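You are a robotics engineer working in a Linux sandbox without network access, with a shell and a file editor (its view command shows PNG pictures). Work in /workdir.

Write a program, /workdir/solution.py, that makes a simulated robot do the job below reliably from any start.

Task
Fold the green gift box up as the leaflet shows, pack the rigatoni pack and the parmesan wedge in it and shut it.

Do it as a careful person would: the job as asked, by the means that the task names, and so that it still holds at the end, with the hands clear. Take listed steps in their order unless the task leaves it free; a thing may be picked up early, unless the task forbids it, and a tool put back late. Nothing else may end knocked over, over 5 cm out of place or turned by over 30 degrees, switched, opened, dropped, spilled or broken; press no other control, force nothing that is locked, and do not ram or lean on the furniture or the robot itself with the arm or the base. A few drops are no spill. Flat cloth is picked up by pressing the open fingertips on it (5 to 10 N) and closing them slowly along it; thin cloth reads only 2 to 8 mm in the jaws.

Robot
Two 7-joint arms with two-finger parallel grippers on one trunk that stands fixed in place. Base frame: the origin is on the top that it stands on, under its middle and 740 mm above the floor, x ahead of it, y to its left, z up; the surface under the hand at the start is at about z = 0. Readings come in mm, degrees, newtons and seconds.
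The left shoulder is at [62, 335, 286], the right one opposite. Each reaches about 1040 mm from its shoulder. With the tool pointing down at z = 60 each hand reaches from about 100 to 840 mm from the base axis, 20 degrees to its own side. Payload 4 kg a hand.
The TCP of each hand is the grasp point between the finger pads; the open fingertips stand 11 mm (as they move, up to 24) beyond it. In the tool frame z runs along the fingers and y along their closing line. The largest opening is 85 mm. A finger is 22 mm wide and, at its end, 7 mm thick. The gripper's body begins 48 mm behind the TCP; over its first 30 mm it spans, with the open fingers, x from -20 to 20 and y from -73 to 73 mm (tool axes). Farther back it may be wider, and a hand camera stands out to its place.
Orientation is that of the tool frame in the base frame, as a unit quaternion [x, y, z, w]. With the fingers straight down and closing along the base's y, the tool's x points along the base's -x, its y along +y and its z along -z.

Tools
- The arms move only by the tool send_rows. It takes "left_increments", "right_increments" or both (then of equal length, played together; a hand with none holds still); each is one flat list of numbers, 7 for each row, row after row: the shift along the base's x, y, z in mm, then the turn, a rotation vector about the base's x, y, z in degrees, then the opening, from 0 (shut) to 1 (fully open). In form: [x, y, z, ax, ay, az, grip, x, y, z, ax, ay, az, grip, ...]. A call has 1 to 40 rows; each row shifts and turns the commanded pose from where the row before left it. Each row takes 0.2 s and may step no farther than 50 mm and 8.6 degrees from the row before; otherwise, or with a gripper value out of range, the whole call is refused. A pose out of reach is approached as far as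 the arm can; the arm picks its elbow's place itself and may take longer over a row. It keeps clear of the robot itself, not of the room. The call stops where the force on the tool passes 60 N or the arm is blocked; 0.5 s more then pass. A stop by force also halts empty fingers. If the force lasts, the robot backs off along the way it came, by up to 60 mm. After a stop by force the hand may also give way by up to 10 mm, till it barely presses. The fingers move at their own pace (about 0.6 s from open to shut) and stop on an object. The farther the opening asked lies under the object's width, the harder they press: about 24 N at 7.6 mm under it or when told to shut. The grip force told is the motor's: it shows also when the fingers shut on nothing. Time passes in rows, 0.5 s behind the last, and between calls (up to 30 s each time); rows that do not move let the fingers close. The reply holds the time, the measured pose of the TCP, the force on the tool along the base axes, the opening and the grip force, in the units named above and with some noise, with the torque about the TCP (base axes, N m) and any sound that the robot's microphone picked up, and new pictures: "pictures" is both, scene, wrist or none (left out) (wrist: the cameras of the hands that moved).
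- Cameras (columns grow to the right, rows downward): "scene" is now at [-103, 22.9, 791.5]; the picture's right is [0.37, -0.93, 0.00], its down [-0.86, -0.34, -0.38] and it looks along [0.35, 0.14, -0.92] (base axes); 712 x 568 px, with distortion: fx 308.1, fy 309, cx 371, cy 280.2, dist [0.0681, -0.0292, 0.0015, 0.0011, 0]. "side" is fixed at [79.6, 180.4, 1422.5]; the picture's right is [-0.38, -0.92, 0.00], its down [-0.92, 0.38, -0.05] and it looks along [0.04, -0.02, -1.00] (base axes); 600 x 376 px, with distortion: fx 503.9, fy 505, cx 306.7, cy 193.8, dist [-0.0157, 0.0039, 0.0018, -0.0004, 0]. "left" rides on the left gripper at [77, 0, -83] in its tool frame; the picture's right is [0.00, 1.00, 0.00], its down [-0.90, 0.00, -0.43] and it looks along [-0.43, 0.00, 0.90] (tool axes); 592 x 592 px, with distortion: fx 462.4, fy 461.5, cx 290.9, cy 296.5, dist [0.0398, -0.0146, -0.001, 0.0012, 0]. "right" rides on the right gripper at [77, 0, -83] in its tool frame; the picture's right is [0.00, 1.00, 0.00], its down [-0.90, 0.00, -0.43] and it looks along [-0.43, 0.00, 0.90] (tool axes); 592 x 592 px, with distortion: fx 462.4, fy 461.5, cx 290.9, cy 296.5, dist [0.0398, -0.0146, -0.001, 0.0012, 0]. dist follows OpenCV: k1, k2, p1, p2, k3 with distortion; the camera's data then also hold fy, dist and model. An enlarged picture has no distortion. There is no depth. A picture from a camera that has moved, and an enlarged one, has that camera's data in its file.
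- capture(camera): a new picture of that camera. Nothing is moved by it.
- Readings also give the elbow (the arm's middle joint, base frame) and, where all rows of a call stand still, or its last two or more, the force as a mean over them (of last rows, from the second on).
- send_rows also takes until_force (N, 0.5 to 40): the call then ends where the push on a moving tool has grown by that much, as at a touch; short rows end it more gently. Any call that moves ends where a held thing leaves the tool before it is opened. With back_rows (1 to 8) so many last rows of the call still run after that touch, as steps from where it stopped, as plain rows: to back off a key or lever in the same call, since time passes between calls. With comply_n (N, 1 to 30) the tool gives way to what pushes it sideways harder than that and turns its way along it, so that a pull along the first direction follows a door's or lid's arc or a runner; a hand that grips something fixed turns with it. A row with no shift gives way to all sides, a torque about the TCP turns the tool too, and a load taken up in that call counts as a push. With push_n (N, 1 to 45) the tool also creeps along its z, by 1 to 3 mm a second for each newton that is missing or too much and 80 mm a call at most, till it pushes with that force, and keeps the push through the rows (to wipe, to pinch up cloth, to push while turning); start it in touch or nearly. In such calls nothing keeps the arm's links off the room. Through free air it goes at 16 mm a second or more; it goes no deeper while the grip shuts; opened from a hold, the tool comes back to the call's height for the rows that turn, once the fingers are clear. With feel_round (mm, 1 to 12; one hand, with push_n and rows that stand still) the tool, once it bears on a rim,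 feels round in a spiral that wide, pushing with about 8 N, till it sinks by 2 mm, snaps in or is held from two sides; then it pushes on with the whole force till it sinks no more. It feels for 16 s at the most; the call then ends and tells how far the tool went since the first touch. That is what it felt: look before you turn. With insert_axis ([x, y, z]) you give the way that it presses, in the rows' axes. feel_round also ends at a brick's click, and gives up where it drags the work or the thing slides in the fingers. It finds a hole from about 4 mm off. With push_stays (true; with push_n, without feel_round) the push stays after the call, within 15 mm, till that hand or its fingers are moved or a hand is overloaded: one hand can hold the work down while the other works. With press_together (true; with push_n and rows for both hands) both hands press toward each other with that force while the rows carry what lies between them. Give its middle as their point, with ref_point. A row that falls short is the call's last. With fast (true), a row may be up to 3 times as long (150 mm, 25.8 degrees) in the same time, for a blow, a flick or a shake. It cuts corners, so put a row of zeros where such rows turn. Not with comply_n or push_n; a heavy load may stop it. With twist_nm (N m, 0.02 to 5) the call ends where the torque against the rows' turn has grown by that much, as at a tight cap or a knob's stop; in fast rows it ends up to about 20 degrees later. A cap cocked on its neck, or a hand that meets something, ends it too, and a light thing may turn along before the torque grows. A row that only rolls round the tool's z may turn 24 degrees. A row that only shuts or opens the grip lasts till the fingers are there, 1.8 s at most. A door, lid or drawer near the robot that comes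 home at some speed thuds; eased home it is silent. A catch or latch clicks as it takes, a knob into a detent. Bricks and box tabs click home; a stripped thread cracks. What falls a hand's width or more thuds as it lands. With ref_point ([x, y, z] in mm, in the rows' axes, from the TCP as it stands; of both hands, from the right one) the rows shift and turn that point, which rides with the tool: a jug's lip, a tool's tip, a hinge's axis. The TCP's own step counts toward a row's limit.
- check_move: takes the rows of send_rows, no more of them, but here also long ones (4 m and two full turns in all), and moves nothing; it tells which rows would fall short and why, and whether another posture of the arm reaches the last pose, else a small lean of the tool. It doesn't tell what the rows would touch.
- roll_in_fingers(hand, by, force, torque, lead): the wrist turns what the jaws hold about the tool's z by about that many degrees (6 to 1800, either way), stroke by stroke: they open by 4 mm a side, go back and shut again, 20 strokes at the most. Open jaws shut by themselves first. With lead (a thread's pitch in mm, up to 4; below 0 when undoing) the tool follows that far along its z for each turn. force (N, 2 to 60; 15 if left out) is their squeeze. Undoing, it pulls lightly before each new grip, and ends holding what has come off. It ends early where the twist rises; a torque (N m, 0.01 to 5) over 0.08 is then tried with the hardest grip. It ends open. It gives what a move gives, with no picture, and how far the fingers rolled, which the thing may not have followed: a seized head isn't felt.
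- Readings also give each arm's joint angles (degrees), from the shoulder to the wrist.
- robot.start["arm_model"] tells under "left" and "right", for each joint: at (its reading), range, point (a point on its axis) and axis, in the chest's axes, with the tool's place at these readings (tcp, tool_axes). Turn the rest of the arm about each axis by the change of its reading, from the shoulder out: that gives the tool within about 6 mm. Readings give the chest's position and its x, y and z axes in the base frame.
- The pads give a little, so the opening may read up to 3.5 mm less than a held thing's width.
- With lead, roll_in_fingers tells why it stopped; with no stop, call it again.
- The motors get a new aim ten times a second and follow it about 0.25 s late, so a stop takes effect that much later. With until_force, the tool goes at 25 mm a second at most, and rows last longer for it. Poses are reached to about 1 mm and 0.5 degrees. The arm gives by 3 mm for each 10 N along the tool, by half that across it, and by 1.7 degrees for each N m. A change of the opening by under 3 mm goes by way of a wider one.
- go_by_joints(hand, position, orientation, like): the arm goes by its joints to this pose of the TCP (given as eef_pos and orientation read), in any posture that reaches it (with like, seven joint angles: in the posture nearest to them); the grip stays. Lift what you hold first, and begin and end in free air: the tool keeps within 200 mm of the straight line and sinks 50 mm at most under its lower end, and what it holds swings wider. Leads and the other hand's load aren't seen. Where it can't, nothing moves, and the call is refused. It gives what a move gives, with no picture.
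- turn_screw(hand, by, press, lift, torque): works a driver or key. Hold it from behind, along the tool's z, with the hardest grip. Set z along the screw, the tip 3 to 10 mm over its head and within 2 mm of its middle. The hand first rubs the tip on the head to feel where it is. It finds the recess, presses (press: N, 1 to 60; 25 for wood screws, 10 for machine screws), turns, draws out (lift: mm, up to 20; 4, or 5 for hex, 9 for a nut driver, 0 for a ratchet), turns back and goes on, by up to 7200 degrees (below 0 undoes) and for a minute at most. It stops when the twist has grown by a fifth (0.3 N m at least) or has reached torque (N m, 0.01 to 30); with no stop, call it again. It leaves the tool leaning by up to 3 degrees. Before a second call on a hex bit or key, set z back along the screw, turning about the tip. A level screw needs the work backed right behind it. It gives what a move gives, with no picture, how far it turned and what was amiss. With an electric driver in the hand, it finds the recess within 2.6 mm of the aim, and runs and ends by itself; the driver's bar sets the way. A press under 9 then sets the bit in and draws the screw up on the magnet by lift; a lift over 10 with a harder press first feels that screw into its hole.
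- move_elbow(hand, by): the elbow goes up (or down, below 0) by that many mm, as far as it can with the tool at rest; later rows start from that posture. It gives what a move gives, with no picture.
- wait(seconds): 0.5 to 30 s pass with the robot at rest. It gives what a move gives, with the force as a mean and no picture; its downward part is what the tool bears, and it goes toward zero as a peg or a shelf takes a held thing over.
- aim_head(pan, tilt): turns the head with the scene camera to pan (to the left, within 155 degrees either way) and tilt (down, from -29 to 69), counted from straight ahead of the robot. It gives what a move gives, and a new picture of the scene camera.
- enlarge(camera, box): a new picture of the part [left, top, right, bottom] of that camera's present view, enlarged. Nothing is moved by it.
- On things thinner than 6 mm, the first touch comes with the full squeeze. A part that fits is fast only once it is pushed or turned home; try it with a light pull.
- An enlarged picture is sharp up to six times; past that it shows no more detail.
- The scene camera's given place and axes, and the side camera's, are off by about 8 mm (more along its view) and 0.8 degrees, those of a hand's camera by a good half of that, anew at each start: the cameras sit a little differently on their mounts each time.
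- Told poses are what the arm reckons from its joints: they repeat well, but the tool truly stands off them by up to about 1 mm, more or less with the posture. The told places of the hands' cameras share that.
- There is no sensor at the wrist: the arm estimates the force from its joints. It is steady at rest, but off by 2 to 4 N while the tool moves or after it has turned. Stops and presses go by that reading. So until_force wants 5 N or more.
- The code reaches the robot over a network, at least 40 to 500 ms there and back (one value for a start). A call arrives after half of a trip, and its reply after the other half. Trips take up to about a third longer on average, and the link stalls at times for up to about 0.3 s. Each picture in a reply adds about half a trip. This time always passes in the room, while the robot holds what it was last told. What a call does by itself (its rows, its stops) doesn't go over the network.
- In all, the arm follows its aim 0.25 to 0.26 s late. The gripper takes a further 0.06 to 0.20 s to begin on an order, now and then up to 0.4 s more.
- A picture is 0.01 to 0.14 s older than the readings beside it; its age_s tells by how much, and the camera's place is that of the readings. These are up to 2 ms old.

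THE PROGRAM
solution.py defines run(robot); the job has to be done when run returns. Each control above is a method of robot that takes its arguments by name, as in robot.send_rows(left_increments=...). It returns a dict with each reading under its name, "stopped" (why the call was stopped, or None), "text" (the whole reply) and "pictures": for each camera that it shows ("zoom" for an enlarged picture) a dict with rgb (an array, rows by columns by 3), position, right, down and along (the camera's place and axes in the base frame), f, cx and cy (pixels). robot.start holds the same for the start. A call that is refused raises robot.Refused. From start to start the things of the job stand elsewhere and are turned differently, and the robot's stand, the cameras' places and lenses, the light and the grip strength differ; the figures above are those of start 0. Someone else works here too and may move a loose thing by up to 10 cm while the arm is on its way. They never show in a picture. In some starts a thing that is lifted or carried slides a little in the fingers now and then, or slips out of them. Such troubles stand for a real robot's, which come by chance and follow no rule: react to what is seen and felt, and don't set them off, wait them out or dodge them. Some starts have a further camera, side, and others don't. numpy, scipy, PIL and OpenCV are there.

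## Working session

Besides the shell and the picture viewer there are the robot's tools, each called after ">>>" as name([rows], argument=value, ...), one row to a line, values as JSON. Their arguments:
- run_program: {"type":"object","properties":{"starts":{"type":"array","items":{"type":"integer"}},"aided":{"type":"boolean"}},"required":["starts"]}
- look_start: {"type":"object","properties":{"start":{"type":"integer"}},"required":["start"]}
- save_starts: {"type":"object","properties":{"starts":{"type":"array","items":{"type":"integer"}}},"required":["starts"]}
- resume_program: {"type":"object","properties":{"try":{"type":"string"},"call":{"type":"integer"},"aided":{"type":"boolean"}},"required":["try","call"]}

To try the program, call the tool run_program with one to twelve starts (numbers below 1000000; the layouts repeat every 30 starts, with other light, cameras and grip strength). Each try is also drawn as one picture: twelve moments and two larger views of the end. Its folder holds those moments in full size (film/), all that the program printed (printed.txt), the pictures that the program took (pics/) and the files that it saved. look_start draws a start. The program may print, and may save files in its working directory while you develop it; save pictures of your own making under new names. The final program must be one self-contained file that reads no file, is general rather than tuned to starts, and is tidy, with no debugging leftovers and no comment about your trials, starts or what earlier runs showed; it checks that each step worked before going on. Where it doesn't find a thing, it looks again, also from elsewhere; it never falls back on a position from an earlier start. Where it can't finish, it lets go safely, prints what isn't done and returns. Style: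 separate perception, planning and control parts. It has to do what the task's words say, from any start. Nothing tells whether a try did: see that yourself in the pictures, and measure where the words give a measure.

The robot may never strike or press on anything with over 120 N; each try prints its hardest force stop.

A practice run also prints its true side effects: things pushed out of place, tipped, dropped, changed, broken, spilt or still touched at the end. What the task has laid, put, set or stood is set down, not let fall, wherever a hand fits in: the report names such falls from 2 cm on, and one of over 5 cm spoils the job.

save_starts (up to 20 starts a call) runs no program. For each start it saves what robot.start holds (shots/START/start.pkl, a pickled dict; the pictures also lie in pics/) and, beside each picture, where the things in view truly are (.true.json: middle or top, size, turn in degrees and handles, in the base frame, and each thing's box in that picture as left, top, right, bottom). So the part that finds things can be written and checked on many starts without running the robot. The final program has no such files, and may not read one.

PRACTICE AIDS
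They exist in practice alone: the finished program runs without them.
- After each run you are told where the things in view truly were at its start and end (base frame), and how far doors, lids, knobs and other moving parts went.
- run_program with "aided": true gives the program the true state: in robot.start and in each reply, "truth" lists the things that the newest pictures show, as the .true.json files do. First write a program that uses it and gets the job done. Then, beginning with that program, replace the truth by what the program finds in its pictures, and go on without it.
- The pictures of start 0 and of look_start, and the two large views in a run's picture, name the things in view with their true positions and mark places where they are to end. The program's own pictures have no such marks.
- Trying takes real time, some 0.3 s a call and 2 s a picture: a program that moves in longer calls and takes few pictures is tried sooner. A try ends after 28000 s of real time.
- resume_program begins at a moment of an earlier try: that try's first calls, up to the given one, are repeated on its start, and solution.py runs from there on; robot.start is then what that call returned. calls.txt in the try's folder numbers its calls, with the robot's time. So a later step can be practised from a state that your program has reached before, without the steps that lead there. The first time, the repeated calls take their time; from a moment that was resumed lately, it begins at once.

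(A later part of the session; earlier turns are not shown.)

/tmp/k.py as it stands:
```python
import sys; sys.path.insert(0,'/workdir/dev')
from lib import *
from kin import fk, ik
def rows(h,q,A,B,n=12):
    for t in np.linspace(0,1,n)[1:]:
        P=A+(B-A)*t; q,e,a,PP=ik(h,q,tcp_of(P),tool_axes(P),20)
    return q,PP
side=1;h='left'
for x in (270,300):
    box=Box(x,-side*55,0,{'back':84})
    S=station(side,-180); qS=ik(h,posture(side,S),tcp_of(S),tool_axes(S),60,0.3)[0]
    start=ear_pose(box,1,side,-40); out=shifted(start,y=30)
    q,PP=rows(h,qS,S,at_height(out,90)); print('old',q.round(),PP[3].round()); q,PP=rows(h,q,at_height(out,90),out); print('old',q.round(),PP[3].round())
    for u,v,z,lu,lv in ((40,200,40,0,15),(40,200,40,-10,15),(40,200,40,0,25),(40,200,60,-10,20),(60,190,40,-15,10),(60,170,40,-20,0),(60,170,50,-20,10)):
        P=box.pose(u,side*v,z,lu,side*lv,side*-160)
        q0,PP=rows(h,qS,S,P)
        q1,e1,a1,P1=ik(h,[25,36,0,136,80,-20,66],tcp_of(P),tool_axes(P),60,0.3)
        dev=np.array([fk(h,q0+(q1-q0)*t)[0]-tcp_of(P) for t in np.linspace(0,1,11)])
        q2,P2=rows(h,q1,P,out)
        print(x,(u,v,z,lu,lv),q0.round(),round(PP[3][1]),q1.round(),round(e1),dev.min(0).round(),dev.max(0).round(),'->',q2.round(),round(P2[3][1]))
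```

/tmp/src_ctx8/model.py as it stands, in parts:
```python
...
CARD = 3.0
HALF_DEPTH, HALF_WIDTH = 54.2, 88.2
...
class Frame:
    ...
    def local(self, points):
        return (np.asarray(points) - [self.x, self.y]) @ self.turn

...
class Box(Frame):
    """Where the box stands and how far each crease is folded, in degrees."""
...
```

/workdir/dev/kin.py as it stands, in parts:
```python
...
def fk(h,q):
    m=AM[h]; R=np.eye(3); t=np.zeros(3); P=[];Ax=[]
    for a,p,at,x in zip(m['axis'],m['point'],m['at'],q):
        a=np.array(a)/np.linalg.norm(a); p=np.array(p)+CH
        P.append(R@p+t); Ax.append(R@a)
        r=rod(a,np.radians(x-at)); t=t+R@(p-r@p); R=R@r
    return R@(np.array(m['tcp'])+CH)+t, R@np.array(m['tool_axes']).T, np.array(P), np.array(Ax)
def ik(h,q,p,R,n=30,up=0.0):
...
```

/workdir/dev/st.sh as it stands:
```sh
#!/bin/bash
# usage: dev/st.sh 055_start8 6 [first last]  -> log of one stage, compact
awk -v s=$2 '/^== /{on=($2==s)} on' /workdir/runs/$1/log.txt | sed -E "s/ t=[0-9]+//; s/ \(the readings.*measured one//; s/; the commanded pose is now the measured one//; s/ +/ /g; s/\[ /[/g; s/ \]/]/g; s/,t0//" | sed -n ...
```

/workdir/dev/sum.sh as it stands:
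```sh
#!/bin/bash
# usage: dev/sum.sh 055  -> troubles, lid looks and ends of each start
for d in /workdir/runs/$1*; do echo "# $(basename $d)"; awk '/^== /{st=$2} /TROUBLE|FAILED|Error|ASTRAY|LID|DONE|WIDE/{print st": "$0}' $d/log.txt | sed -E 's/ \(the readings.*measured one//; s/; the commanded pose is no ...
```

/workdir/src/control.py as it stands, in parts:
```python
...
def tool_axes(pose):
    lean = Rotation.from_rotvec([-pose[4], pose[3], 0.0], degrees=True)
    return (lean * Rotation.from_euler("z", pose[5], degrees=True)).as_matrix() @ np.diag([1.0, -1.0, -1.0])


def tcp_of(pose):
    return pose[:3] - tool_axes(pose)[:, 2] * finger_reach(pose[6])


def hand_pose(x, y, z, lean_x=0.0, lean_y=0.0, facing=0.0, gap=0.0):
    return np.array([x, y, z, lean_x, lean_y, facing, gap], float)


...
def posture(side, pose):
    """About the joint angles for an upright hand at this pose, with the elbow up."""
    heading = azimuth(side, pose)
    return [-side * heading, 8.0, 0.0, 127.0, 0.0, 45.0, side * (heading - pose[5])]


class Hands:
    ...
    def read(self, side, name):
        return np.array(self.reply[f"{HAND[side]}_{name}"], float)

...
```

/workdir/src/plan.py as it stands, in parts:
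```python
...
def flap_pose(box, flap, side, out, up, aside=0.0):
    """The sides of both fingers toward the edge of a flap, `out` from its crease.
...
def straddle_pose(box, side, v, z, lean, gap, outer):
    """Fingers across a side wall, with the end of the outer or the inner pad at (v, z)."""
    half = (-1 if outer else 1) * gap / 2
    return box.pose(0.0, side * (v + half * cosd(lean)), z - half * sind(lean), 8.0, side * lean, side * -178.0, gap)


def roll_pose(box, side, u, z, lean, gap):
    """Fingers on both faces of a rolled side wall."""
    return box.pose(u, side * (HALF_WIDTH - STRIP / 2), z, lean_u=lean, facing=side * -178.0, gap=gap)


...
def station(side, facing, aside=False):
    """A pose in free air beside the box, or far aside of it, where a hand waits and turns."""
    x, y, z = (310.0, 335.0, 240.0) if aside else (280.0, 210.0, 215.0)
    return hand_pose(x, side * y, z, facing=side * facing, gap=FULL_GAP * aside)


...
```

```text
truly, parts that move: green gift box tuck flap turns from 90 (shut) to 0 (open) degrees: -0 at the start, -6.4 to 109.3 on the way, 7.1 at the end; green gift box left lid wing turns from 90 (shut) to 0 (open) degrees: 0 at the start, 0 to 0.4 on the way, 0.2 at the end; green gift box left inner wall turns from 90 (shut) to 0 (open) degrees: 0 at the start, 0 to 62 on the way, 30.4 at the end; green gift box left back ear turns from 90 (shut) to 0 (open) degrees: 0 at the start, -30.2 to 148.8 on the way, 87.5 at the end; green gift box left wall top turns from 90 (shut) to 0 (open) degrees: 0 at the start, 0 to 14.6 on the way, 0.6 at the end; green gift box left outer wall turns from 90 (shut) to 0 (open) degrees: -0 at the start, -0.1 to 47.6 on the way, 19.8 at the end; green gift box lid turns from 90 (shut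) to 0 (open) degrees: -0 at the start, -42.7 to 13.9 on the way, -21.5 at the end; green gift box right lid wing turns from 90 (shut) to 0 (open) degrees: 0 at the start, -1.3 to 0.6 on the way, -1 at the end
roll the left wall: stopped in row 14 (left hand): the arm was blocked (upper arm on something outside); the commanded pose is now the measured one
roll the left wall: stopped in row 4 (left hand): the arm was blocked (upper arm on something outside); the commanded pose is now the measured one
roll the left wall: stopped in row 4 (left hand): the arm was blocked (upper arm on something outside); the commanded pose is now the measured one
FAILED 11 roll the left wall call 235

start 28: the program ran to its end; ended at 630 s after 235 calls; force stops 0; side effects: gift box is still touched; gift box left inner is still touched; picture: runs/056_start28/film.png
truly, at the start (base frame, mm): green gift box middle [91.0, -164.0, 2.0], turned -76.0 degrees; rigatoni pack middle [400.0, 57.0, 10.0], turned -6.0 degrees; green gift box inside top [95.0, -163.0, 3.0], turned -76.0 degrees; parmesan wedge middle [254.0, -401.0, 9.0], turned -39.0 degrees; leaflet middle [531.0, -246.0, 133.0], turned -89.0 degrees; green gift box tuck flap middle [334.0, -104.0, 2.0], turned to -0.0 degrees (shut 90.0, open 0.0); green gift box lid middle [256.0, -123.0, 2.0], turned to -0.0 degrees (shut 90.0, open 0.0); green gift box right lid wing middle [280.0, -220.0, 2.0], turned to 0.0 degrees (shut 90.0, open 0.0); green gift box left lid wing middle [232.0, -26.0, 2.0], turned to 0.0 degrees (shut 90.0, open 0.0)
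truly, at the end (base frame, mm): green gift box middle [294.0, -70.0, 2.0], turned -89.0 degrees; rigatoni pack middle [331.0, 364.0, 10.0], turned 35.0 degrees; green gift box inside top [298.0, -70.0, 3.0], turned -89.0 degrees; parmesan wedge middle [254.0, -401.0, 9.0], turned -39.0 degrees; green gift box left inner wall middle [292.0, 86.0, 72.0], turned to 32.7 degrees (shut 90.0, open 0.0); green gift box front wall middle [239.0, -71.0, 33.0], turned to 88.6 degrees (shut 90.0, open 0.0); green gift box right front ear middle [264.0, -156.0, 32.0], turned to 87.2 degrees (shut 90.0, open 0.0); green gift box right back ear middle [329.0, -155.0, 34.0], turned to 87.3 degrees (shut 90.0, open 0.0); green gift box back wall middle [351.0, -69.0, 33.0], turned to 83.5 degrees (shut 90.0, open 0.0); green gift box left wall top middle [292.0, 72.0, 41.0], turned to 1.4 degrees (shut 90.0, open 0.0); green gift box right outer wall middle [295.0, -190.0, 2.0], turned to 0.1 degrees (shut 90.0, open 0.0); green gift box left lid wing middle [379.0, 31.0, 111.0], turned to 0.1 degrees (shut 90.0, open 0.0); green gift box left outer wall middle [292.0, 44.0, 20.0], turned to 35.8 degrees (shut 90.0, open 0.0); green gift box left back ear middle [326.0, 17.0, 34.0], turned to 86.5 degrees (shut 90.0, open 0.0); green gift box left front ear middle [262.0, 16.0, 32.0], turned to 86.5 degrees (shut 90.0, open 0.0); green gift box lid middle [380.0, -69.0, 110.0], turned to -21.7 degrees (shut 90.0, open 0.0)
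truly, parts that move: green gift box tuck flap turns from 90 (shut) to 0 (open) degrees: -0 at the start, -5.9 to 110.9 on the way, 7.9 at the end; green gift box lid turns from 90 (shut) to 0 (open) degrees: -0 at the start, -42 to 14.7 on the way, -21.7 at the end; green gift box right lid wing turns from 90 (shut) to 0 (open) degrees: 0 at the start, -13.5 to 0.4 on the way, -1.2 at the end; green gift box left lid wing turns from 90 (shut) to 0 (open) degrees: 0 at the start, 0 to 0.1 on the way, 0.1 at the end; green gift box left back ear turns from 90 (shut) to 0 (open) degrees: 0 at the start, -27.8 to 146.6 on the way, 86.5 at the end; green gift box left inner wall turns from 90 (shut) to 0 (open) degrees: 0 at the start, 0 to 62.3 on the way, 32.7 at the end; green gift box left wall top turns from 90 (shut) to 0 (open) degrees: 0 at the start, 0 to 14.2 on the way, 1.4 at the end; green gift box left outer wall turns from 90 (shut) to 0 (open) degrees: -0 at the start, -0.1 to 70.5 on the way, 35.8 at the end
roll the left wall: stopped in row 17 (left hand): the arm was blocked (upper arm on something outside); the commanded pose is now the measured one
roll the left wall: stopped in row 5 (left hand): the arm was blocked (upper arm on something outside); the commanded pose is now the measured one
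roll the left wall: stopped in row 5 (left hand): the arm was blocked (upper arm on something outside); the commanded pose is now the measured one
FAILED 11 roll the left wall call 234

start 8: the program ran to its end; ended at 379 s after 169 calls; force stops 0; side effects: none; picture: runs/056_start8/film.png
truly, at the start (base frame, mm): green gift box middle [38.0, 162.0, 2.0], turned -101.0 degrees; rigatoni pack middle [193.0, 416.0, 10.0], turned 119.0 degrees; green gift box inside top [41.0, 162.0, 3.0], turned -101.0 degrees; parmesan wedge middle [143.0, -113.0, 9.0], turned -157.0 degrees; leaflet middle [466.0, 205.0, 133.0], turned -88.0 degrees; green gift box tuck flap middle [282.0, 113.0, 2.0], turned to -0.0 degrees (shut 90.0, open 0.0); green gift box lid middle [204.0, 129.0, 2.0], turned to -0.0 degrees (shut 90.0, open 0.0); green gift box right lid wing middle [184.0, 31.0, 2.0], turned to 0.0 degrees (shut 90.0, open 0.0); green gift box left lid wing middle [224.0, 227.0, 2.0], turned to 0.0 degrees (shut 90.0, open 0.0); green gift box back wall middle [122.0, 145.0, 2.0], turned to -0.0 degrees (shut 90.0, open 0.0); green gift box right back ear middle [98.0, 39.0, 2.0], turned to 0.0 degrees (shut 90.0, open 0.0); green gift box left back ear middle [142.0, 252.0, 2.0], turned to 0.0 degrees (shut 90.0, open 0.0)
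truly, at the end (base frame, mm): green gift box middle [203.0, -83.0, 2.0], turned -90.0 degrees; rigatoni pack middle [228.0, 363.0, 10.0], turned 145.0 degrees; green gift box inside top [207.0, -83.0, 3.0], turned -90.0 degrees; parmesan wedge middle [238.0, -348.0, 9.0], turned -179.0 degrees; green gift box tuck flap middle [366.0, -84.0, 161.0], turned to -4.1 degrees (shut 90.0, open 0.0); green gift box lid middle [327.0, -84.0, 91.0], turned to 19.9 degrees (shut 90.0, open 0.0); green gift box right lid wing middle [327.0, -184.0, 91.0], turned to 0.1 degrees (shut 90.0, open 0.0); green gift box left lid wing middle [328.0, 16.0, 91.0], turned to 0.7 degrees (shut 90.0, open 0.0); green gift box back wall middle [280.0, -84.0, 23.0], turned to 42.7 degrees (shut 90.0, open 0.0); green gift box right back ear middle [278.0, -193.0, 22.0], turned to 0.1 degrees (shut 90.0, open 0.0); green gift box left back ear middle [280.0, 25.0, 22.0], turned to 0.3 degrees (shut 90.0, open 0.0); green gift box right outer wall middle [202.0, -203.0, 2.0], turned to 0.0 degrees (shut 90.0, open 0.0); green gift box left inner wall middle [204.0, 106.0, 3.0], turned to 0.6 degrees (shut 90.0, open 0.0); green gift box left wall top middle [204.0, 72.0, 2.0], turned to 0.3 degrees (shut 90.0, open 0.0); green gift box left outer wall middle [204.0, 37.0, 2.0], turned to 0.3 degrees (shut 90.0, open 0.0); green gift box right wall top middle [202.0, -238.0, 2.0], turned to 0.0 degrees (shut 90.0, open 0.0)
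truly, parts that move: green gift box tuck flap turns from 90 (shut) to 0 (open) degrees: -0 at the start, -38.6 to 110.2 on the way, -4.1 at the end; green gift box lid turns from 90 (shut) to 0 (open) degrees: -0 at the start, -1.7 to 48.2 on the way, 19.9 at the end; green gift box right lid wing turns from 90 (shut) to 0 (open) degrees: 0 at the start, 0 to 0.1 on the way, 0.1 at the end; green gift box left lid wing turns from 90 (shut) to 0 (open) degrees: 0 at the start, -6.4 to 5.6 on the way, 0.7 at the end; green gift box back wall turns from 90 (shut) to 0 (open) degrees: -0 at the start, -0.1 to 97.5 on the way, 42.7 at the end; green gift box right back ear turns from 90 (shut) to 0 (open) degrees: 0 at the start, 0 to 0.1 on the way, 0.1 at the end; green gift box left back ear turns from 90 (shut) to 0 (open) degrees: 0 at the start, 0 to 0.3 on the way, 0.3 at the end; green gift box left outer wall turns from 90 (shut) to 0 (open) degrees: -0 at the start, -4.4 to 0.5 on the way, 0.3 at the end
fold the back wall: the back wall does not stand
fold the back wall: stopped in row 2 (right hand): the arm was blocked (forearm on something outside); the commanded pose is now the measured one
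fold the back wall: stopped in row 4 (right hand): the arm was blocked (forearm on something outside); the commanded pose is now the measured one
FAILED 6 fold the back wall call 168

start 20: the program ran to its end; ended at 1282 s after 501 calls; force stops 1, the hardest at 60 N; side effects: none; picture: runs/056_start20/film.png
truly, at the start (base frame, mm): green gift box middle [35.0, 166.0, 2.0], turned -63.0 degrees; rigatoni pack middle [206.0, 456.0, 10.0], turned 115.0 degrees; green gift box inside top [39.0, 168.0, 3.0], turned -63.0 degrees; parmesan wedge middle [304.0, -52.0, 9.0], turned -62.0 degrees; leaflet middle [472.0, 250.0, 133.0], turned -89.0 degrees; green gift box right lid wing middle [232.0, 154.0, 2.0], turned to 0.0 degrees (shut 90.0, open 0.0); green gift box tuck flap middle [257.0, 279.0, 2.0], turned to -0.0 degrees (shut 90.0, open 0.0); green gift box right back ear middle [159.0, 107.0, 2.0], turned to 0.0 degrees (shut 90.0, open 0.0); green gift box lid middle [186.0, 243.0, 2.0], turned to -0.0 degrees (shut 90.0, open 0.0)
truly, at the end (base frame, mm): green gift box middle [290.0, -1.0, 2.0], turned -91.0 degrees; rigatoni pack middle [293.0, -1.0, 13.0], turned -91.0 degrees; green gift box inside top [294.0, -1.0, 3.0], turned -91.0 degrees; parmesan wedge middle [293.0, 16.0, 31.0], turned 89.0 degrees; green gift box left wall top middle [291.0, 84.0, 65.0], turned to 79.6 degrees (shut 90.0, open 0.0); green gift box right wall top middle [289.0, -86.0, 65.0], turned to 79.4 degrees (shut 90.0, open 0.0); green gift box left outer wall middle [291.0, 88.0, 33.0], turned to 89.6 degrees (shut 90.0, open 0.0); green gift box left inner wall middle [291.0, 81.0, 35.0], turned to 99.7 degrees (shut 90.0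, open 0.0); green gift box left lid wing middle [292.0, 74.0, 39.0], turned to 94.7 degrees (shut 90.0, open 0.0); green gift box left front ear middle [260.0, 85.0, 32.0], turned to 89.5 degrees (shut 90.0, open 0.0); green gift box left back ear middle [321.0, 84.0, 31.0], turned to 89.5 degrees (shut 90.0, open 0.0); green gift box right outer wall middle [289.0, -89.0, 33.0], turned to 89.7 degrees (shut 90.0, open 0.0); green gift box right lid wing middle [290.0, -76.0, 39.0], turned to 94.9 degrees (shut 90.0, open 0.0); green gift box right inner wall middle [289.0, -82.0, 35.0], turned to 99.8 degrees (shut 90.0, open 0.0); green gift box right front ear middle [258.0, -86.0, 32.0], turned to 89.5 degrees (shut 90.0, open 0.0); leaflet middle [480.0, 247.0, 133.0], turned -88.0 degrees
truly, parts that move: green gift box right lid wing turns from 90 (shut) to 0 (open) degrees: 0 at the start, -1.5 to 159.5 on the way, 94.9 at the end; green gift box tuck flap turns from 90 (shut) to 0 (open) degrees: -0 at the start, -7.7 to 119.2 on the way, 88.3 at the end; green gift box right back ear turns from 90 (shut) to 0 (open) degrees: 0 at the start, -39.2 to 145 on the way, 89.5 at the end; green gift box lid turns from 90 (shut) to 0 (open) degrees: -0 at the start, -45.1 to 91.3 on the way, 91.3 at the end; green gift box back wall turns from 90 (shut) to 0 (open) degrees: -0 at the start, -0.1 to 150.9 on the way, 91.2 at the end; green gift box left lid wing turns from 90 (shut) to 0 (open) degrees: 0 at the start, 0 to 159.5 on the way, 94.7 at the end; green gift box left back ear turns from 90 (shut) to 0 (open) degrees: 0 at the start, -39.2 to 146.6 on the way, 89.5 at the end; green gift box right outer wall turns from 90 (shut) to 0 (open) degrees: -0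 at the start, -3.8 to 90.5 on the way, 89.7 at the end
roll the right wall: stopped in row 2 (right hand): the force on the tool passed its limit at 60 N (the readings are from after the stop); the commanded pose is now the measured one
done 500

start 9: the program ran to its end; ended at 1241 s after 443 calls; force stops 0; side effects: none; picture: runs/056_start9/film.png
truly, at the start (base frame, mm): green gift box middle [107.0, -149.0, 2.0], turned -86.0 degrees; rigatoni pack middle [154.0, 175.0, 10.0], turned -40.0 degrees; green gift box inside top [111.0, -149.0, 3.0], turned -86.0 degrees; parmesan wedge middle [382.0, -307.0, 9.0], turned 172.0 degrees; leaflet middle [508.0, 30.0, 133.0], turned -93.0 degrees; green gift box tuck flap middle [356.0, -133.0, 2.0], turned to -0.0 degrees (shut 90.0, open 0.0); green gift box left lid wing middle [270.0, -38.0, 2.0], turned to 0.0 degrees (shut 90.0, open 0.0); green gift box lid middle [276.0, -138.0, 2.0], turned to -0.0 degrees (shut 90.0, open 0.0); green gift box right lid wing middle [283.0, -238.0, 2.0], turned to 0.0 degrees (shut 90.0, open 0.0)
truly, at the end (base frame, mm): green gift box middle [300.0, -1.0, 2.0], turned -90.0 degrees; rigatoni pack middle [303.0, -1.0, 13.0], turned 90.0 degrees; green gift box inside top [304.0, -1.0, 3.0], turned -90.0 degrees; parmesan wedge middle [306.0, 16.0, 31.0], turned 90.0 degrees; green gift box left wall top middle [301.0, 84.0, 65.0], turned to 87.7 degrees (shut 90.0, open 0.0); green gift box right wall top middle [300.0, -87.0, 65.0], turned to 80.3 degrees (shut 90.0, open 0.0); green gift box left outer wall middle [301.0, 87.0, 33.0], turned to 89.6 degrees (shut 90.0, open 0.0); green gift box left front ear middle [270.0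, 84.0, 32.0], turned to 89.5 degrees (shut 90.0, open 0.0); green gift box left lid wing middle [302.0, 74.0, 39.0], turned to 94.0 degrees (shut 90.0, open 0.0); green gift box left inner wall middle [301.0, 80.0, 34.0], turned to 91.7 degrees (shut 90.0, open 0.0); green gift box left back ear middle [330.0, 84.0, 31.0], turned to 89.5 degrees (shut 90.0, open 0.0); green gift box right outer wall middle [300.0, -90.0, 33.0], turned to 89.6 degrees (shut 90.0, open 0.0); green gift box right lid wing middle [301.0, -77.0, 39.0], turned to 94.6 degrees (shut 90.0, open 0.0); green gift box right front ear middle [269.0, -86.0, 32.0], turned to 89.5 degrees (shut 90.0, open 0.0); green gift box right inner wall middle [300.0, -83.0, 35.0], turned to 99.0 degrees (shut 90.0, open 0.0); green gift box right back ear middle [329.0, -87.0, 31.0], turned to 89.5 degrees (shut 90.0, open 0.0)
truly, parts that move: green gift box tuck flap turns from 90 (shut) to 0 (open) degrees: -0 at the start, -6.7 to 119.9 on the way, 88.3 at the end; green gift box left lid wing turns from 90 (shut) to 0 (open) degrees: 0 at the start, 0 to 158.6 on the way, 94 at the end; green gift box lid turns from 90 (shut) to 0 (open) degrees: -0 at the start, -42 to 91.3 on the way, 91.3 at the end; green gift box right lid wing turns from 90 (shut) to 0 (open) degrees: 0 at the start, -1.9 to 159.2 on the way, 94.6 at the end; green gift box left inner wall turns from 90 (shut) to 0 (open) degrees: 0 at the start, 0 to 140.1 on the way, 91.7 at the end; green gift box left back ear turns from 90 (shut) to 0 (open) degrees: 0 at the start, -29.1 to 147.2 on the way, 89.5 at the end; green gift box left wall top turns from 90 (shut) to 0 (open) degrees: 0 at the start, 0 to 89.1 on the way, 87.7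 at the end; green gift box left outer wall turns from 90 (shut) to 0 (open) degrees: -0 at the start, -0.1 to 90.5 on the way, 89.6 at the end
done 442

start 27: the program ran to its end; ended at 808 s after 306 calls; force stops 0; side effects: none; picture: runs/056_start27/film.png
truly, at the start (base frame, mm): green gift box middle [152.0, -148.0, 2.0], turned -56.0 degrees; rigatoni pack middle [256.0, 202.0, 10.0], turned 121.0 degrees; green gift box inside top [155.0, -146.0, 3.0], turned -56.0 degrees; parmesan wedge middle [401.0, -357.0, 9.0], turned -98.0 degrees; leaflet middle [516.0, 34.0, 133.0], turned -87.0 degrees; green gift box tuck flap middle [359.0, -8.0, 2.0], turned to -0.0 degrees (shut 90.0, open 0.0); green gift box lid middle [292.0, -53.0, 2.0], turned to -0.0 degrees (shut 90.0, open 0.0); green gift box right lid wing middle [348.0, -136.0, 2.0], turned to 0.0 degrees (shut 90.0, open 0.0); green gift box left lid wing middle [236.0, 30.0, 2.0], turned to 0.0 degrees (shut 90.0, open 0.0); green gift box back wall middle [223.0, -100.0, 2.0], turned to -0.0 degrees (shut 90.0, open 0.0); green gift box right back ear middle [282.0, -191.0, 2.0], turned to 0.0 degrees (shut 90.0, open 0.0); green gift box left back ear middle [161.0, -11.0, 2.0], turned to 0.0 degrees (shut 90.0, open 0.0); green gift box right outer wall middle [219.0, -247.0, 2.0], turned to -0.0 degrees (shut 90.0, open 0.0); green gift box left outer wall middle [85.0, -48.0, 2.0], turned to -0.0 degrees (shut 90.0, open 0.0); green gift box right wall top middle [238.0, -276.0, 2.0], turned to 0.0 degrees (shut 90.0, open 0.0); green gift box left wall top middle [65.0, -19.0, 2.0], turned to 0.0 degrees (shut 90.0, open 0.0)
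truly, at the end (base frame, mm): green gift box middle [304.0, -58.0, 2.0], turned -92.0 degrees; rigatoni pack middle [329.0, 347.0, 10.0], turned 180.0 degrees; green gift box inside top [308.0, -58.0, 3.0], turned -92.0 degrees; parmesan wedge middle [401.0, -357.0, 9.0], turned -98.0 degrees; green gift box right lid wing middle [375.0, -161.0, 114.0], turned to -0.7 degrees (shut 90.0, open 0.0); green gift box tuck flap middle [398.0, -61.0, 191.0], turned to 17.2 degrees (shut 90.0, open 0.0); green gift box lid middle [379.0, -61.0, 114.0], turned to -17.5 degrees (shut 90.0, open 0.0); green gift box right front ear middle [270.0, -143.0, 32.0], turned to 85.0 degrees (shut 90.0, open 0.0); green gift box right back ear middle [332.0, -145.0, 33.0], turned to 86.5 degrees (shut 90.0, open 0.0); green gift box left lid wing middle [383.0, 39.0, 114.0], turned to 0.0 degrees (shut 90.0, open 0.0); green gift box right wall top middle [298.0, -212.0, 2.0], turned to 0.3 degrees (shut 90.0, open 0.0); green gift box right outer wall middle [299.0, -178.0, 2.0], turned to 0.2 degrees (shut 90.0, open 0.0); green gift box right inner wall middle [296.0, -247.0, 2.0], turned to 0.3 degrees (shut 90.0, open 0.0); green gift box left wall top middle [307.0, 27.0, 64.0], turned to 92.8 degrees (shut 90.0, open 0.0); green gift box front wall middle [249.0, -56.0, 33.0], turned to 89.1 degrees (shut 90.0, open 0.0); green gift box back wall middle [359.0, -60.0, 33.0], turned to 87.5 degrees (shut 90.0, open 0.0)
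truly, parts that move: green gift box tuck flap turns from 90 (shut) to 0 (open) degrees: -0 at the start, -8 to 110.5 on the way, 17.2 at the end; green gift box lid turns from 90 (shut) to 0 (open) degrees: -0 at the start, -41.7 to 12 on the way, -17.5 at the end; green gift box right lid wing turns from 90 (shut) to 0 (open) degrees: 0 at the start, -1.2 to 1.3 on the way, -0.7 at the end; green gift box left lid wing turns from 90 (shut) to 0 (open) degrees: 0 at the start, 0 to 0.1 on the way, 0 at the end; green gift box back wall turns from 90 (shut) to 0 (open) degrees: -0 at the start, -0.1 to 148.2 on the way, 87.5 at the end; green gift box right back ear turns from 90 (shut) to 0 (open) degrees: 0 at the start, -27.8 to 147.6 on the way, 86.5 at the end; green gift box left back ear turns from 90 (shut) to 0 (open) degrees: 0 at the start, -27.8 to 150.4 on the way, 89.5 at the end; green gift box right outer wall turns from 90 (shut) to 0 (open) degrees: -0 at the start, -5.7 to 0.6 on the way, 0.2 at the end
roll the left wall: stopped in row 6 (left hand): the arm was blocked (upper arm on something outside); the commanded pose is now the measured one
roll the left wall: the tabs did not click home
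roll the left wall: the tabs did not click home
FAILED 11 roll the left wall call 304

start 0: the program ran to its end; ended at 1337 s after 447 calls; force stops 0; side effects: none; picture: runs/056_start0/film.png
truly, at the start (base frame, mm): green gift box middle [137.0, 143.0, 2.0], turned -119.0 degrees; rigatoni pack middle [251.0, 497.0, 10.0], turned -178.0 degrees; green gift box inside top [140.0, 141.0, 3.0], turned -119.0 degrees; parmesan wedge middle [159.0, -188.0, 9.0], turned -145.0 degrees; leaflet middle [501.0, 77.0, 133.0], turned -87.0 degrees; green gift box tuck flap middle [356.0, 24.0, 2.0], turned to -0.0 degrees (shut 90.0, open 0.0); green gift box lid middle [285.0, 62.0, 2.0], turned to -0.0 degrees (shut 90.0, open 0.0); green gift box left lid wing middle [333.0, 150.0, 2.0], turned to 0.0 degrees (shut 90.0, open 0.0); green gift box right lid wing middle [237.0, -26.0, 2.0], turned to 0.0 degrees (shut 90.0, open 0.0); green gift box back wall middle [212.0, 102.0, 2.0], turned to -0.0 degrees (shut 90.0, open 0.0); green gift box left back ear middle [262.0, 198.0, 2.0], turned to 0.0 degrees (shut 90.0, open 0.0); green gift box right back ear middle [158.0, 8.0, 2.0], turned to 0.0 degrees (shut 90.0, open 0.0); green gift box left outer wall middle [194.0, 249.0, 2.0], turned to -0.0 degrees (shut 90.0, open 0.0); green gift box left inner wall middle [227.0, 309.0, 2.0], turned to 0.0 degrees (shut 90.0, open 0.0); green gift box left wall top middle [211.0, 279.0, 2.0], turned to 0.0 degrees (shut 90.0, open 0.0); green gift box right outer wall middle [79.0, 38.0, 2.0], turned to -0.0 degrees (shut 90.0, open 0.0)
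truly, at the end (base frame, mm): green gift box middle [300.0, -1.0, 2.0], turned -91.0 degrees; green gift box left wall top middle [301.0, 84.0, 65.0], turned to 79.1 degrees (shut 90.0, open 0.0); green gift box right wall top middle [299.0, -86.0, 65.0], turned to 83.2 degrees (shut 90.0, open 0.0); green gift box left outer wall middle [301.0, 88.0, 33.0], turned to 89.7 degrees (shut 90.0, open 0.0); green gift box left front ear middle [270.0, 85.0, 32.0], turned to 89.5 degrees (shut 90.0, open 0.0); green gift box left inner wall middle [301.0, 81.0, 35.0], turned to 100.2 degrees (shut 90.0, open 0.0); green gift box left lid wing middle [302.0, 75.0, 39.0], turned to 94.1 degrees (shut 90.0, open 0.0); green gift box right outer wall middle [299.0, -89.0, 33.0], turned to 89.6 degrees (shut 90.0, open 0.0); green gift box right lid wing middle [300.0, -76.0, 39.0], turned to 93.3 degrees (shut 90.0, open 0.0); green gift box right front ear middle [268.0, -86.0, 32.0], turned to 89.5 degrees (shut 90.0, open 0.0); green gift box right inner wall middle [299.0, -82.0, 34.0], turned to 96.1 degrees (shut 90.0, open 0.0); green gift box lid middle [300.0, -1.0, 62.0], turned to 91.3 degrees (shut 90.0, open 0.0); green gift box front wall middle [245.0, 0.0, 33.0], turned to 88.8 degrees (shut 90.0, open 0.0); green gift box tuck flap middle [248.0, 0.0, 32.0], turned to 88.3 degrees (shut 90.0, open 0.0); green gift box back wall middle [353.0, -1.0, 33.0], turned to 91.2 degrees (shut 90.0, open 0.0); leaflet middle [511.0, 74.0, 133.0], turned -88.0 degrees
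truly, parts that move: green gift box tuck flap turns from 90 (shut) to 0 (open) degrees: -0 at the start, -9.8 to 120.3 on the way, 88.3 at the end; green gift box lid turns from 90 (shut) to 0 (open) degrees: -0 at the start, -40.6 to 91.3 on the way, 91.3 at the end; green gift box left lid wing turns from 90 (shut) to 0 (open) degrees: 0 at the start, -1.3 to 158.2 on the way, 94.1 at the end; green gift box right lid wing turns from 90 (shut) to 0 (open) degrees: 0 at the start, -0.1 to 157.4 on the way, 93.3 at the end; green gift box back wall turns from 90 (shut) to 0 (open) degrees: -0 at the start, -0.1 to 146.5 on the way, 91.2 at the end; green gift box left back ear turns from 90 (shut) to 0 (open) degrees: 0 at the start, -24 to 145.1 on the way, 89.5 at the end; green gift box right back ear turns from 90 (shut) to 0 (open) degrees: 0 at the start, -24 to 146.5 on the way, 89.5 at the end; green gift box left outer wall turns from 90 (shut) to 0 (open) degrees: -0 at the start, -4.9 to 90.5 on the way, 89.7 at the end
pack the parmesan wedge: stopped in row 7 (right hand): the held thing left the tool; the commanded pose is now the measured one
done 446

start 24: the program ran to its end; ended at 1179 s after 439 calls; force stops 0; side effects: none; picture: runs/056_start24/film.png
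truly, at the start (base frame, mm): green gift box middle [48.0, 167.0, 2.0], turned -58.0 degrees; rigatoni pack middle [318.0, 478.0, 10.0], turned 77.0 degrees; green gift box inside top [51.0, 169.0, 3.0], turned -58.0 degrees; parmesan wedge middle [306.0, -4.0, 9.0], turned 88.0 degrees; leaflet middle [468.0, 176.0, 133.0], turned -85.0 degrees; green gift box right lid wing middle [245.0, 171.0, 2.0], turned to 0.0 degrees (shut 90.0, open 0.0); green gift box right back ear middle [177.0, 119.0, 2.0], turned to 0.0 degrees (shut 90.0, open 0.0); green gift box right inner wall middle [148.0, 6.0, 2.0], turned to 0.0 degrees (shut 90.0, open 0.0); green gift box right wall top middle [130.0, 35.0, 2.0], turned to 0.0 degrees (shut 90.0, open 0.0); green gift box tuck flap middle [260.0, 298.0, 2.0], turned to -0.0 degrees (shut 90.0, open 0.0); green gift box lid middle [192.0, 256.0, 2.0], turned to -0.0 degrees (shut 90.0, open 0.0); green gift box right outer wall middle [111.0, 65.0, 2.0], turned to -0.0 degrees (shut 90.0, open 0.0); green gift box back wall middle [120.0, 212.0, 2.0], turned to -0.0 degrees (shut 90.0, open 0.0); green gift box right front ear middle [34.0, 30.0, 2.0], turned to -0.0 degrees (shut 90.0, open 0.0); green gift box left lid wing middle [139.0, 341.0, 2.0], turned to 0.0 degrees (shut 90.0, open 0.0); green gift box left back ear middle [62.0, 303.0, 2.0], turned to 0.0 degrees (shut 90.0, open 0.0)
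truly, at the end (base frame, mm): green gift box middle [275.0, -2.0, 2.0], turned -92.0 degrees; rigatoni pack middle [274.0, 0.0, 13.0], turned -91.0 degrees; green gift box inside top [279.0, -2.0, 3.0], turned -92.0 degrees; parmesan wedge middle [309.0, -350.0, 9.0], turned 35.0 degrees; green gift box left wall top middle [277.0, 83.0, 65.0], turned to 79.8 degrees (shut 90.0, open 0.0); green gift box right wall top middle [272.0, -87.0, 65.0], turned to 83.9 degrees (shut 90.0, open 0.0); green gift box left outer wall middle [278.0, 87.0, 33.0], turned to 89.6 degrees (shut 90.0, open 0.0); green gift box left lid wing middle [278.0, 74.0, 39.0], turned to 93.4 degrees (shut 90.0, open 0.0); green gift box left inner wall middle [277.0, 79.0, 35.0], turned to 99.4 degrees (shut 90.0, open 0.0); green gift box left front ear middle [247.0, 84.0, 32.0], turned to 89.5 degrees (shut 90.0, open 0.0); green gift box left back ear middle [307.0, 82.0, 31.0], turned to 89.5 degrees (shut 90.0, open 0.0); leaflet middle [472.0, 174.0, 133.0], turned -86.0 degrees; green gift box right outer wall middle [272.0, -90.0, 33.0], turned to 89.6 degrees (shut 90.0, open 0.0); green gift box right lid wing middle [274.0, -77.0, 39.0], turned to 93.9 degrees (shut 90.0, open 0.0); green gift box right inner wall middle [272.0, -83.0, 34.0], turned to 95.4 degrees (shut 90.0, open 0.0); green gift box right back ear middle [302.0, -88.0, 31.0], turned to 89.5 degrees (shut 90.0, open 0.0)
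truly, parts that move: green gift box right lid wing turns from 90 (shut) to 0 (open) degrees: 0 at the start, -3.1 to 158.2 on the way, 93.9 at the end; green gift box right back ear turns from 90 (shut) to 0 (open) degrees: 0 at the start, -27.8 to 144.6 on the way, 89.5 at the end; green gift box right inner wall turns from 90 (shut) to 0 (open) degrees: 0 at the start, 0 to 139 on the way, 95.4 at the end; green gift box right wall top turns from 90 (shut) to 0 (open) degrees: 0 at the start, -0.7 to 84.6 on the way, 83.9 at the end; green gift box tuck flap turns from 90 (shut) to 0 (open) degrees: -0 at the start, -7.6 to 118.1 on the way, 88.3 at the end; green gift box lid turns from 90 (shut) to 0 (open) degrees: -0 at the start, -43.8 to 91.3 on the way, 91.3 at the end; green gift box right outer wall turns from 90 (shut) to 0 (open) degrees: -0 at the start, -4.9 to 90.4 on the way, 89.6 at the end; green gift box back wall turns from 90 (shut) to 0 (open) degrees: -0 at the start, -0.1 to 148.2 on the way, 91.2 at the end
done 438
```

```bash
cd /workdir; dev/sum.sh 056 | cut -c1-120 | awk '!/LID/' | awk '{k=$1$2$4; if ($2=="WIDE" && k==p) next; p=k; print}' | head -90
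```

```text
# 056_start0
: WIDE 1 left elbow 290 wrist 494
11: WIDE 235 right elbow -387 wrist -196
12: WIDE 269 left elbow 388 wrist 190
13: WIDE 294 left elbow 355 wrist 505
14: TROUBLE stopped in row 7 (right hand): the held thing left the tool t=938
14: WIDE 345 right elbow -387 wrist -210
17: DONE
# 056_start18
: WIDE 1 right elbow -288 wrist -466
1: WIDE 12 left elbow 318 wrist 389
11: WIDE 226 left elbow 385 wrist 209
11: TROUBLE stopped in row 15 (left hand): the arm was blocked (upper arm on something outside) t=656
11: TROUBLE stopped in row 4 (left hand): the arm was blocked (upper arm on something outside) t=658
11: TROUBLE stopped in row 4 (left hand): the arm was blocked (upper arm on something outside) t=661
11: FAILED
11: WIDE 229 left elbow 387 wrist 198
# 056_start20
: WIDE 1 left elbow 371 wrist 584
2: WIDE 26 right elbow -435 wrist -374
4: WIDE 91 left elbow 453 wrist 629
12: TROUBLE stopped in row 2 (right hand): the force on the tool passed its limit at 60 N t=810
12: WIDE 349 right elbow -469 wrist -211
17: WIDE 461 right elbow -446 wrist -212
17: DONE
# 056_start24
: WIDE 1 left elbow 313 wrist 486
3: WIDE 66 left elbow 386 wrist 201
11: WIDE 265 left elbow 494 wrist 211
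12: WIDE 303 right elbow -450 wrist -211
13: WIDE 321 left elbow 348 wrist 439
17: WIDE 396 right elbow -430 wrist -210
17: DONE
# 056_start26
: WIDE 1 right elbow -344 wrist -541
11: TROUBLE stopped in row 14 (left hand): the arm was blocked (upper arm on something outside) t=627
11: TROUBLE stopped in row 4 (left hand): the arm was blocked (upper arm on something outside) t=629
11: TROUBLE stopped in row 4 (left hand): the arm was blocked (upper arm on something outside) t=630
11: FAILED
# 056_start27
: WIDE 1 right elbow -392 wrist -596
11: WIDE 236 left elbow 481 wrist 201
11: TROUBLE stopped in row 6 (left hand): the arm was blocked (upper arm on something outside) t=642
11: WIDE 237 left elbow 492 wrist 208
11: TROUBLE the tabs did not click home t=722
11: WIDE 272 left elbow 479 wrist 213
11: TROUBLE the tabs did not click home t=804
11: FAILED
11: WIDE 306 left elbow 493 wrist 198
# 056_start28
: WIDE 1 right elbow -321 wrist -514
11: TROUBLE stopped in row 17 (left hand): the arm was blocked (upper arm on something outside) t=625
11: TROUBLE stopped in row 5 (left hand): the arm was blocked (upper arm on something outside) t=627
11: TROUBLE stopped in row 5 (left hand): the arm was blocked (upper arm on something outside) t=628
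11: FAILED
# 056_start5
: WIDE 1 right elbow -333 wrist -489
11: TROUBLE stopped in row 16 (left hand): the arm was blocked (upper arm on something outside) t=640
11: TROUBLE stopped in row 5 (left hand): the arm was blocked (upper arm on something outside) t=642
11: WIDE 224 left elbow 387 wrist 204
11: TROUBLE stopped in row 5 (left hand): the arm was blocked (upper arm on something outside) t=644
11: FAILED
# 056_start8
: WIDE 1 left elbow 396 wrist 601
6: TROUBLE the back wall does not stand t=306
6: TROUBLE stopped in row 2 (right hand): the arm was blocked (forearm on something outside) t=373
6: TROUBLE stopped in row 4 (right hand): the arm was blocked (forearm on something outside) t=378
6: FAILED
# 056_start9
: WIDE 1 right elbow -377 wrist -574
11: WIDE 246 left elbow 389 wrist 196
17: DONE
```

```bash
cd /workdir && W=230 dev/st.sh 056_start24 11 | grep -v "LOOK\|RIM" | cut -c1-200| head -24; W=230 dev/st.sh 056_start20 12 | grep -v "LOOK\|RIM" | cut -c1-200| head -44
```

```text
== 11 roll the left wall call 230
hold |r e=[-0.2 -0.1 12.7] F=[-5 -3 34] w=10.4 q=[27 34 -12 136 -12 6 -115] ey=-230 | 293.9,-60.0,0.0 B82 lEb86
inner table 0.4 felt 64.3 held True |l e=[0. 4.5 0.3] F=[0 11 3] w=9.9 | 293.9,-60.0,0.0 lS14 lI17
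I free |l e=[-0.2 -0.4 0.3] F=[-2 0 0] w=9.9 q=[36 20 5 136 -6 24 64] ey=248 | 294.1,-59.9,-0.0 lS0 lI28
over |l e=[-0. -0.5 0.1] F=[1 0 3] w=46.3 | 294.0,-60.0,0.0 lEf89 lEb89 lO89 lS12 lI73
pinch |l e=[0.5 -1.5 1.] F=[2 -4 1] w=12.5 | 294.1,-59.9,0.2 lS51 lI124
 ! 256 send_rows stopped in row 3 (left hand): the held thing left the tool
astride |l e=[-4.5 0.9 0.6] F=[-7 3 2] w=11.2 q=[50 49 -40 132 93 62 12] ey=96 | 297.7,-58.5,1.6 lS56 lI121
hooked |r e=[0.5 0.2 -0.7] F=[-1 -2 0] w=85.3 q=[28 12 -5 116 -8 43 -117] ey=-293 | 301.0,-60.7,1.4 L-12 T15 lS58
press 7 |l e=[-0. 0.4 8.1] F=[0 3 22] w=9.7 | 300.8,-59.7,1.2,t1 L-15 lS66 lI114
press 3 |l e=[-0.4 0.3 11.5] F=[-1 4 28] w=9.7 | 300.8,-59.8,1.2,t1 B84 lS73 lI108
 ! 262 send_rows heard: click, click
press -1 |l e=[-0.2 0.3 14.5] F=[-1 5 36] w=9.7 | 300.9,-59.8,1.3,t1 lS81 lI100
 WIDE 265 left elbow 494 wrist 211
== 12 roll the right wall call 300
hold |l e=[-0.3 0.2 13.5] F=[-1 4 33] w=10.5 q=[26 34 -14 135 -4 6 -123] ey=235 | 297.7,59.0,0.3 L-20 rO0
 ! 316 send_rows stopped in row 2 (right hand): the force on the tool passed its limit at 60 N (the readings are from after the stop); the commanded pose is now the me
TROUBLE stopped in row 2 (right hand): the force on the tool passed its limit at 60 N |l e=[0. 0. 0.] F=[4 3 1] w=9.7 q=[26 33 -13 135 -4 6 -123] ey=234 |r e=[0. 0. 0.] F=[-2 -1 1] w=10.1 q=[28 32 -4 
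hold |l e=[0.7 -0. 13.5] F=[0 6 33] w=9.7 q=[26 34 -13 135 -6 6 -120] ey=234 | 297.7,59.0,0.3 
inner table 0.3 felt 65.4 held True |r e=[-0.4 -3.9 1.1] F=[2 -9 3] w=10.1 | 297.7,59.0,0.2 rS15 rI18
I free |r e=[-0.2 -0.1 0.3] F=[-2 -1 1] w=10.1 q=[30 21 -1 135 -2 24 60] ey=-260 | 297.8,59.0,0.3 rS2 rI27
over |r e=[0.7 -0.2 0.6] F=[-1 0 -1] w=46.0 | 297.7,59.0,0.3 rEf90 rEb90 rO90 rS15 rI67
pinch |r e=[0.7 1.1 1.8] F=[-1 1 2] w=14.1 | 298.0,59.0,0.0 rS45 rI127
astride |r e=[-2.9 -0.3 -0.8] F=[-6 0 -2] w=11.5 q=[52 47 -36 132 94 59 13] ey=-94 | 299.3,58.7,1.0 rS55 rI122
hooked |l e=[-0.3 0.7 0.5] F=[5 2 -2] w=85.3 q=[20 10 -15 118 -5 44 -122] ey=311 | 305.6,59.9,-1.2,t1 L-11 T18 rS58
 ! 345 send_rows heard: click, click stopped in row 4 (right hand): the held thing left the tool
press 7 |r e=[0.9 0.1 6.4] F=[1 -4 16] w=10.1 | 304.0,60.0,0.0,t1 rS81 rI99
 WIDE 349 right elbow -469 wrist -211
```

```bash
cd /workdir && cat > /tmp/k5.py <<'E'
exec(open('/tmp/k.py').read().split('side=1')[0])
side=1;h='left'
def trace(q0,q1,box): return ' '.join('(%.0f %.0f %.0f)'%(*box.local(p[:2]),p[2]) for p in [(lambda f:f[0]+f[1][:,2]*20)(fk(h,q0+(q1-q0)*t)) for t in np.linspace(0,1,7)])
for x,y,f in ((295,-60,0),(295,-115,0),(300,-115,10)):
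    box=Box(x,y,0); print(x,y)
    S=station(side,-90); q=ik(h,posture(side,S),tcp_of(S),tool_axes(S),60,0.3)[0]; A=S
    sweep = (228, 12, 0, 0), (200, 34, 0, 0), (166, 65, 8, 20), (136, 82, 18, 40), (92, 87, 30, 50), (56, 77, 32, 46)
    path=[flap_pose(box,'inner',side,74,90),flap_pose(box,'inner',side,74,5),flap_pose(box,'inner',side,30,62),straddle_pose(box,side,240,70,0,0,False),straddle_pose(box,side,240,12,0,0,False)]+[straddle_pose(box,side,*p,False) for p in sweep]+[straddle_pose(box, side, HALF_WIDTH + CARD / 2, *point, True) for point in ((45, 25, 49), (35, 15, 43), (27, 6, 30))]+[roll_pose(box,side,0,24,8,10),roll_pose(box,side,20,22,-35,10),roll_pose(box,side,20,100,-20,30)]
    for i,B in enumerate(path):
        if 7<i<13: B=B+hand_pose(0,0,0,facing=f)
        q,PP=rows(h,q,A,B,8); A=B
        if i>6: print('  ',B[:6].round(),q.round(),round(PP[3][1]))
    for T in (station(side,-178),station(side,-90)):
        qS=ik(h,posture(side,T),tcp_of(T),tool_axes(T),60,0.3)[0]
        B=roll_pose(box,side,0,130,-30,30)
        qq,PP=rows(h,np.array([50,49,-40,132,93,62,12.]),roll_pose(box,side,20,22,-35,10),B,8)
        print('  exit',qq.round(),round(PP[3][1]),trace(qq,qS,box),[round(fk(h,qq+(qS-qq)*t)[2][3][1]) for t in np.linspace(0,1,5)])
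E
python3 /tmp/k5.py | sed -E 's/\. / /g; s/\.\]/]/g; s/ +/ /g'
```

```text
295 -60
 [ 295 116 64 8 8 -178] [ 5 30 -34 126 9 31 134] 317
 [ 295 95 76 8 18 -178] [ -7 32 -43 129 4 25 143] 363
 [ 295 54 74 8 30 -178] [-15 41 -51 132 2 13 149] 407
 [ 295 16 65 8 32 -178] [ -8 44 -50 130 1 8 148] 380
 [ 295 7 55 8 25 -178] [ 4 40 -41 126 -0 13 142] 320
 [ 295 9 41 8 15 -178] [ 19 37 -29 120 1 22 134] 255
 [ 295 15 29 8 6 -178] [ 30 37 -21 115 5 31 127] 207
 [ 295 25 24 8 0 -178] [ 36 38 -17 111 7 37 123] 184
 [ 315 25 22 -35 0 -178] [111 49 48 134 28 0 72] 27
 [ 315 25 100 -20 0 -178] [ 80 23 19 124 23 26 95] 167
 exit [ 39 30 -52 126 68 59 41] 209 (-2 85 133) (23 156 145) (27 216 159) (16 258 171) (-0 279 183) (-13 282 198) (-15 270 219) [209, 247, 283, 316, 345]
 exit [ 39 30 -52 126 68 59 41] 209 (-2 85 133) (23 156 145) (27 216 159) (16 258 171) (-0 279 183) (-13 282 198) (-15 270 219) [209, 247, 283, 316, 345]
295 -115
 [ 295 61 64 8 8 -178] [ 12 33 -36 120 14 33 123] 289
 [ 295 40 76 8 18 -178] [ 2 34 -44 124 10 25 130] 330
 [ 295 -1 74 8 30 -178] [ -5 42 -50 127 10 12 135] 360
 [ 295 -39 65 8 32 -178] [ 1 45 -48 125 9 8 133] 330
 [ 295 -48 55 8 25 -178] [ 12 42 -41 120 8 15 129] 280
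 [ 295 -46 41 8 15 -178] [ 24 40 -31 113 9 25 122] 225
 [ 295 -40 29 8 6 -178] [ 33 42 -25 107 11 35 117] 184
 [ 295 -30 24 8 0 -178] [ 37 43 -22 103 12 42 114] 163
 [ 315 -30 22 -35 0 -178] [105 47 36 123 45 13 54] 30
 [ 315 -30 100 -20 0 -178] [ 73 27 7 115 28 34 87] 146
 exit [ 44 35 -50 117 68 64 44] 172 (-2 85 133) (28 164 146) (35 233 161) (25 286 175) (8 318 187) (-8 329 200) (-15 325 219) [172, 221, 268, 310, 345]
 exit [ 44 35 -50 117 68 64 44] 172 (-2 85 133) (28 164 146) (35 233 161) (25 286 175) (8 318 187) (-8 329 200) (-15 325 219) [172, 221, 268, 310, 345]
300 -115
 [ 300 61 64 8 8 -178] [ 12 33 -36 119 14 34 123] 290
 [ 300 40 76 8 18 -168] [ 3 34 -42 123 6 25 124] 325
 [ 300 -1 74 8 30 -168] [ -4 42 -49 127 5 12 130] 358
 [ 300 -39 65 8 32 -168] [ 1 45 -47 125 4 8 128] 330
 [ 300 -48 55 8 25 -168] [ 12 41 -39 119 3 15 123] 278
 [ 300 -46 41 8 15 -168] [ 25 40 -29 113 5 25 116] 221
 [ 300 -40 29 8 6 -178] [ 33 42 -25 106 11 36 117] 185
 [ 300 -30 24 8 0 -178] [ 37 43 -22 102 12 42 114] 163
 [ 320 -30 22 -35 0 -178] [104 47 36 123 45 13 55] 29
 [ 320 -30 100 -20 0 -178] [ 73 27 7 114 28 34 88] 146
 exit [ 43 35 -50 116 68 64 44] 173 (-2 85 133) (27 164 146) (33 233 161) (22 286 175) (4 318 187) (-12 329 200) (-20 325 219) [173, 222, 269, 310, 345]
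 exit [ 43 35 -50 116 68 64 44] 173 (-2 85 133) (27 164 146) (33 233 161) (22 286 175) (4 318 187) (-12 329 200) (-20 325 219) [173, 222, 269, 310, 345]
```

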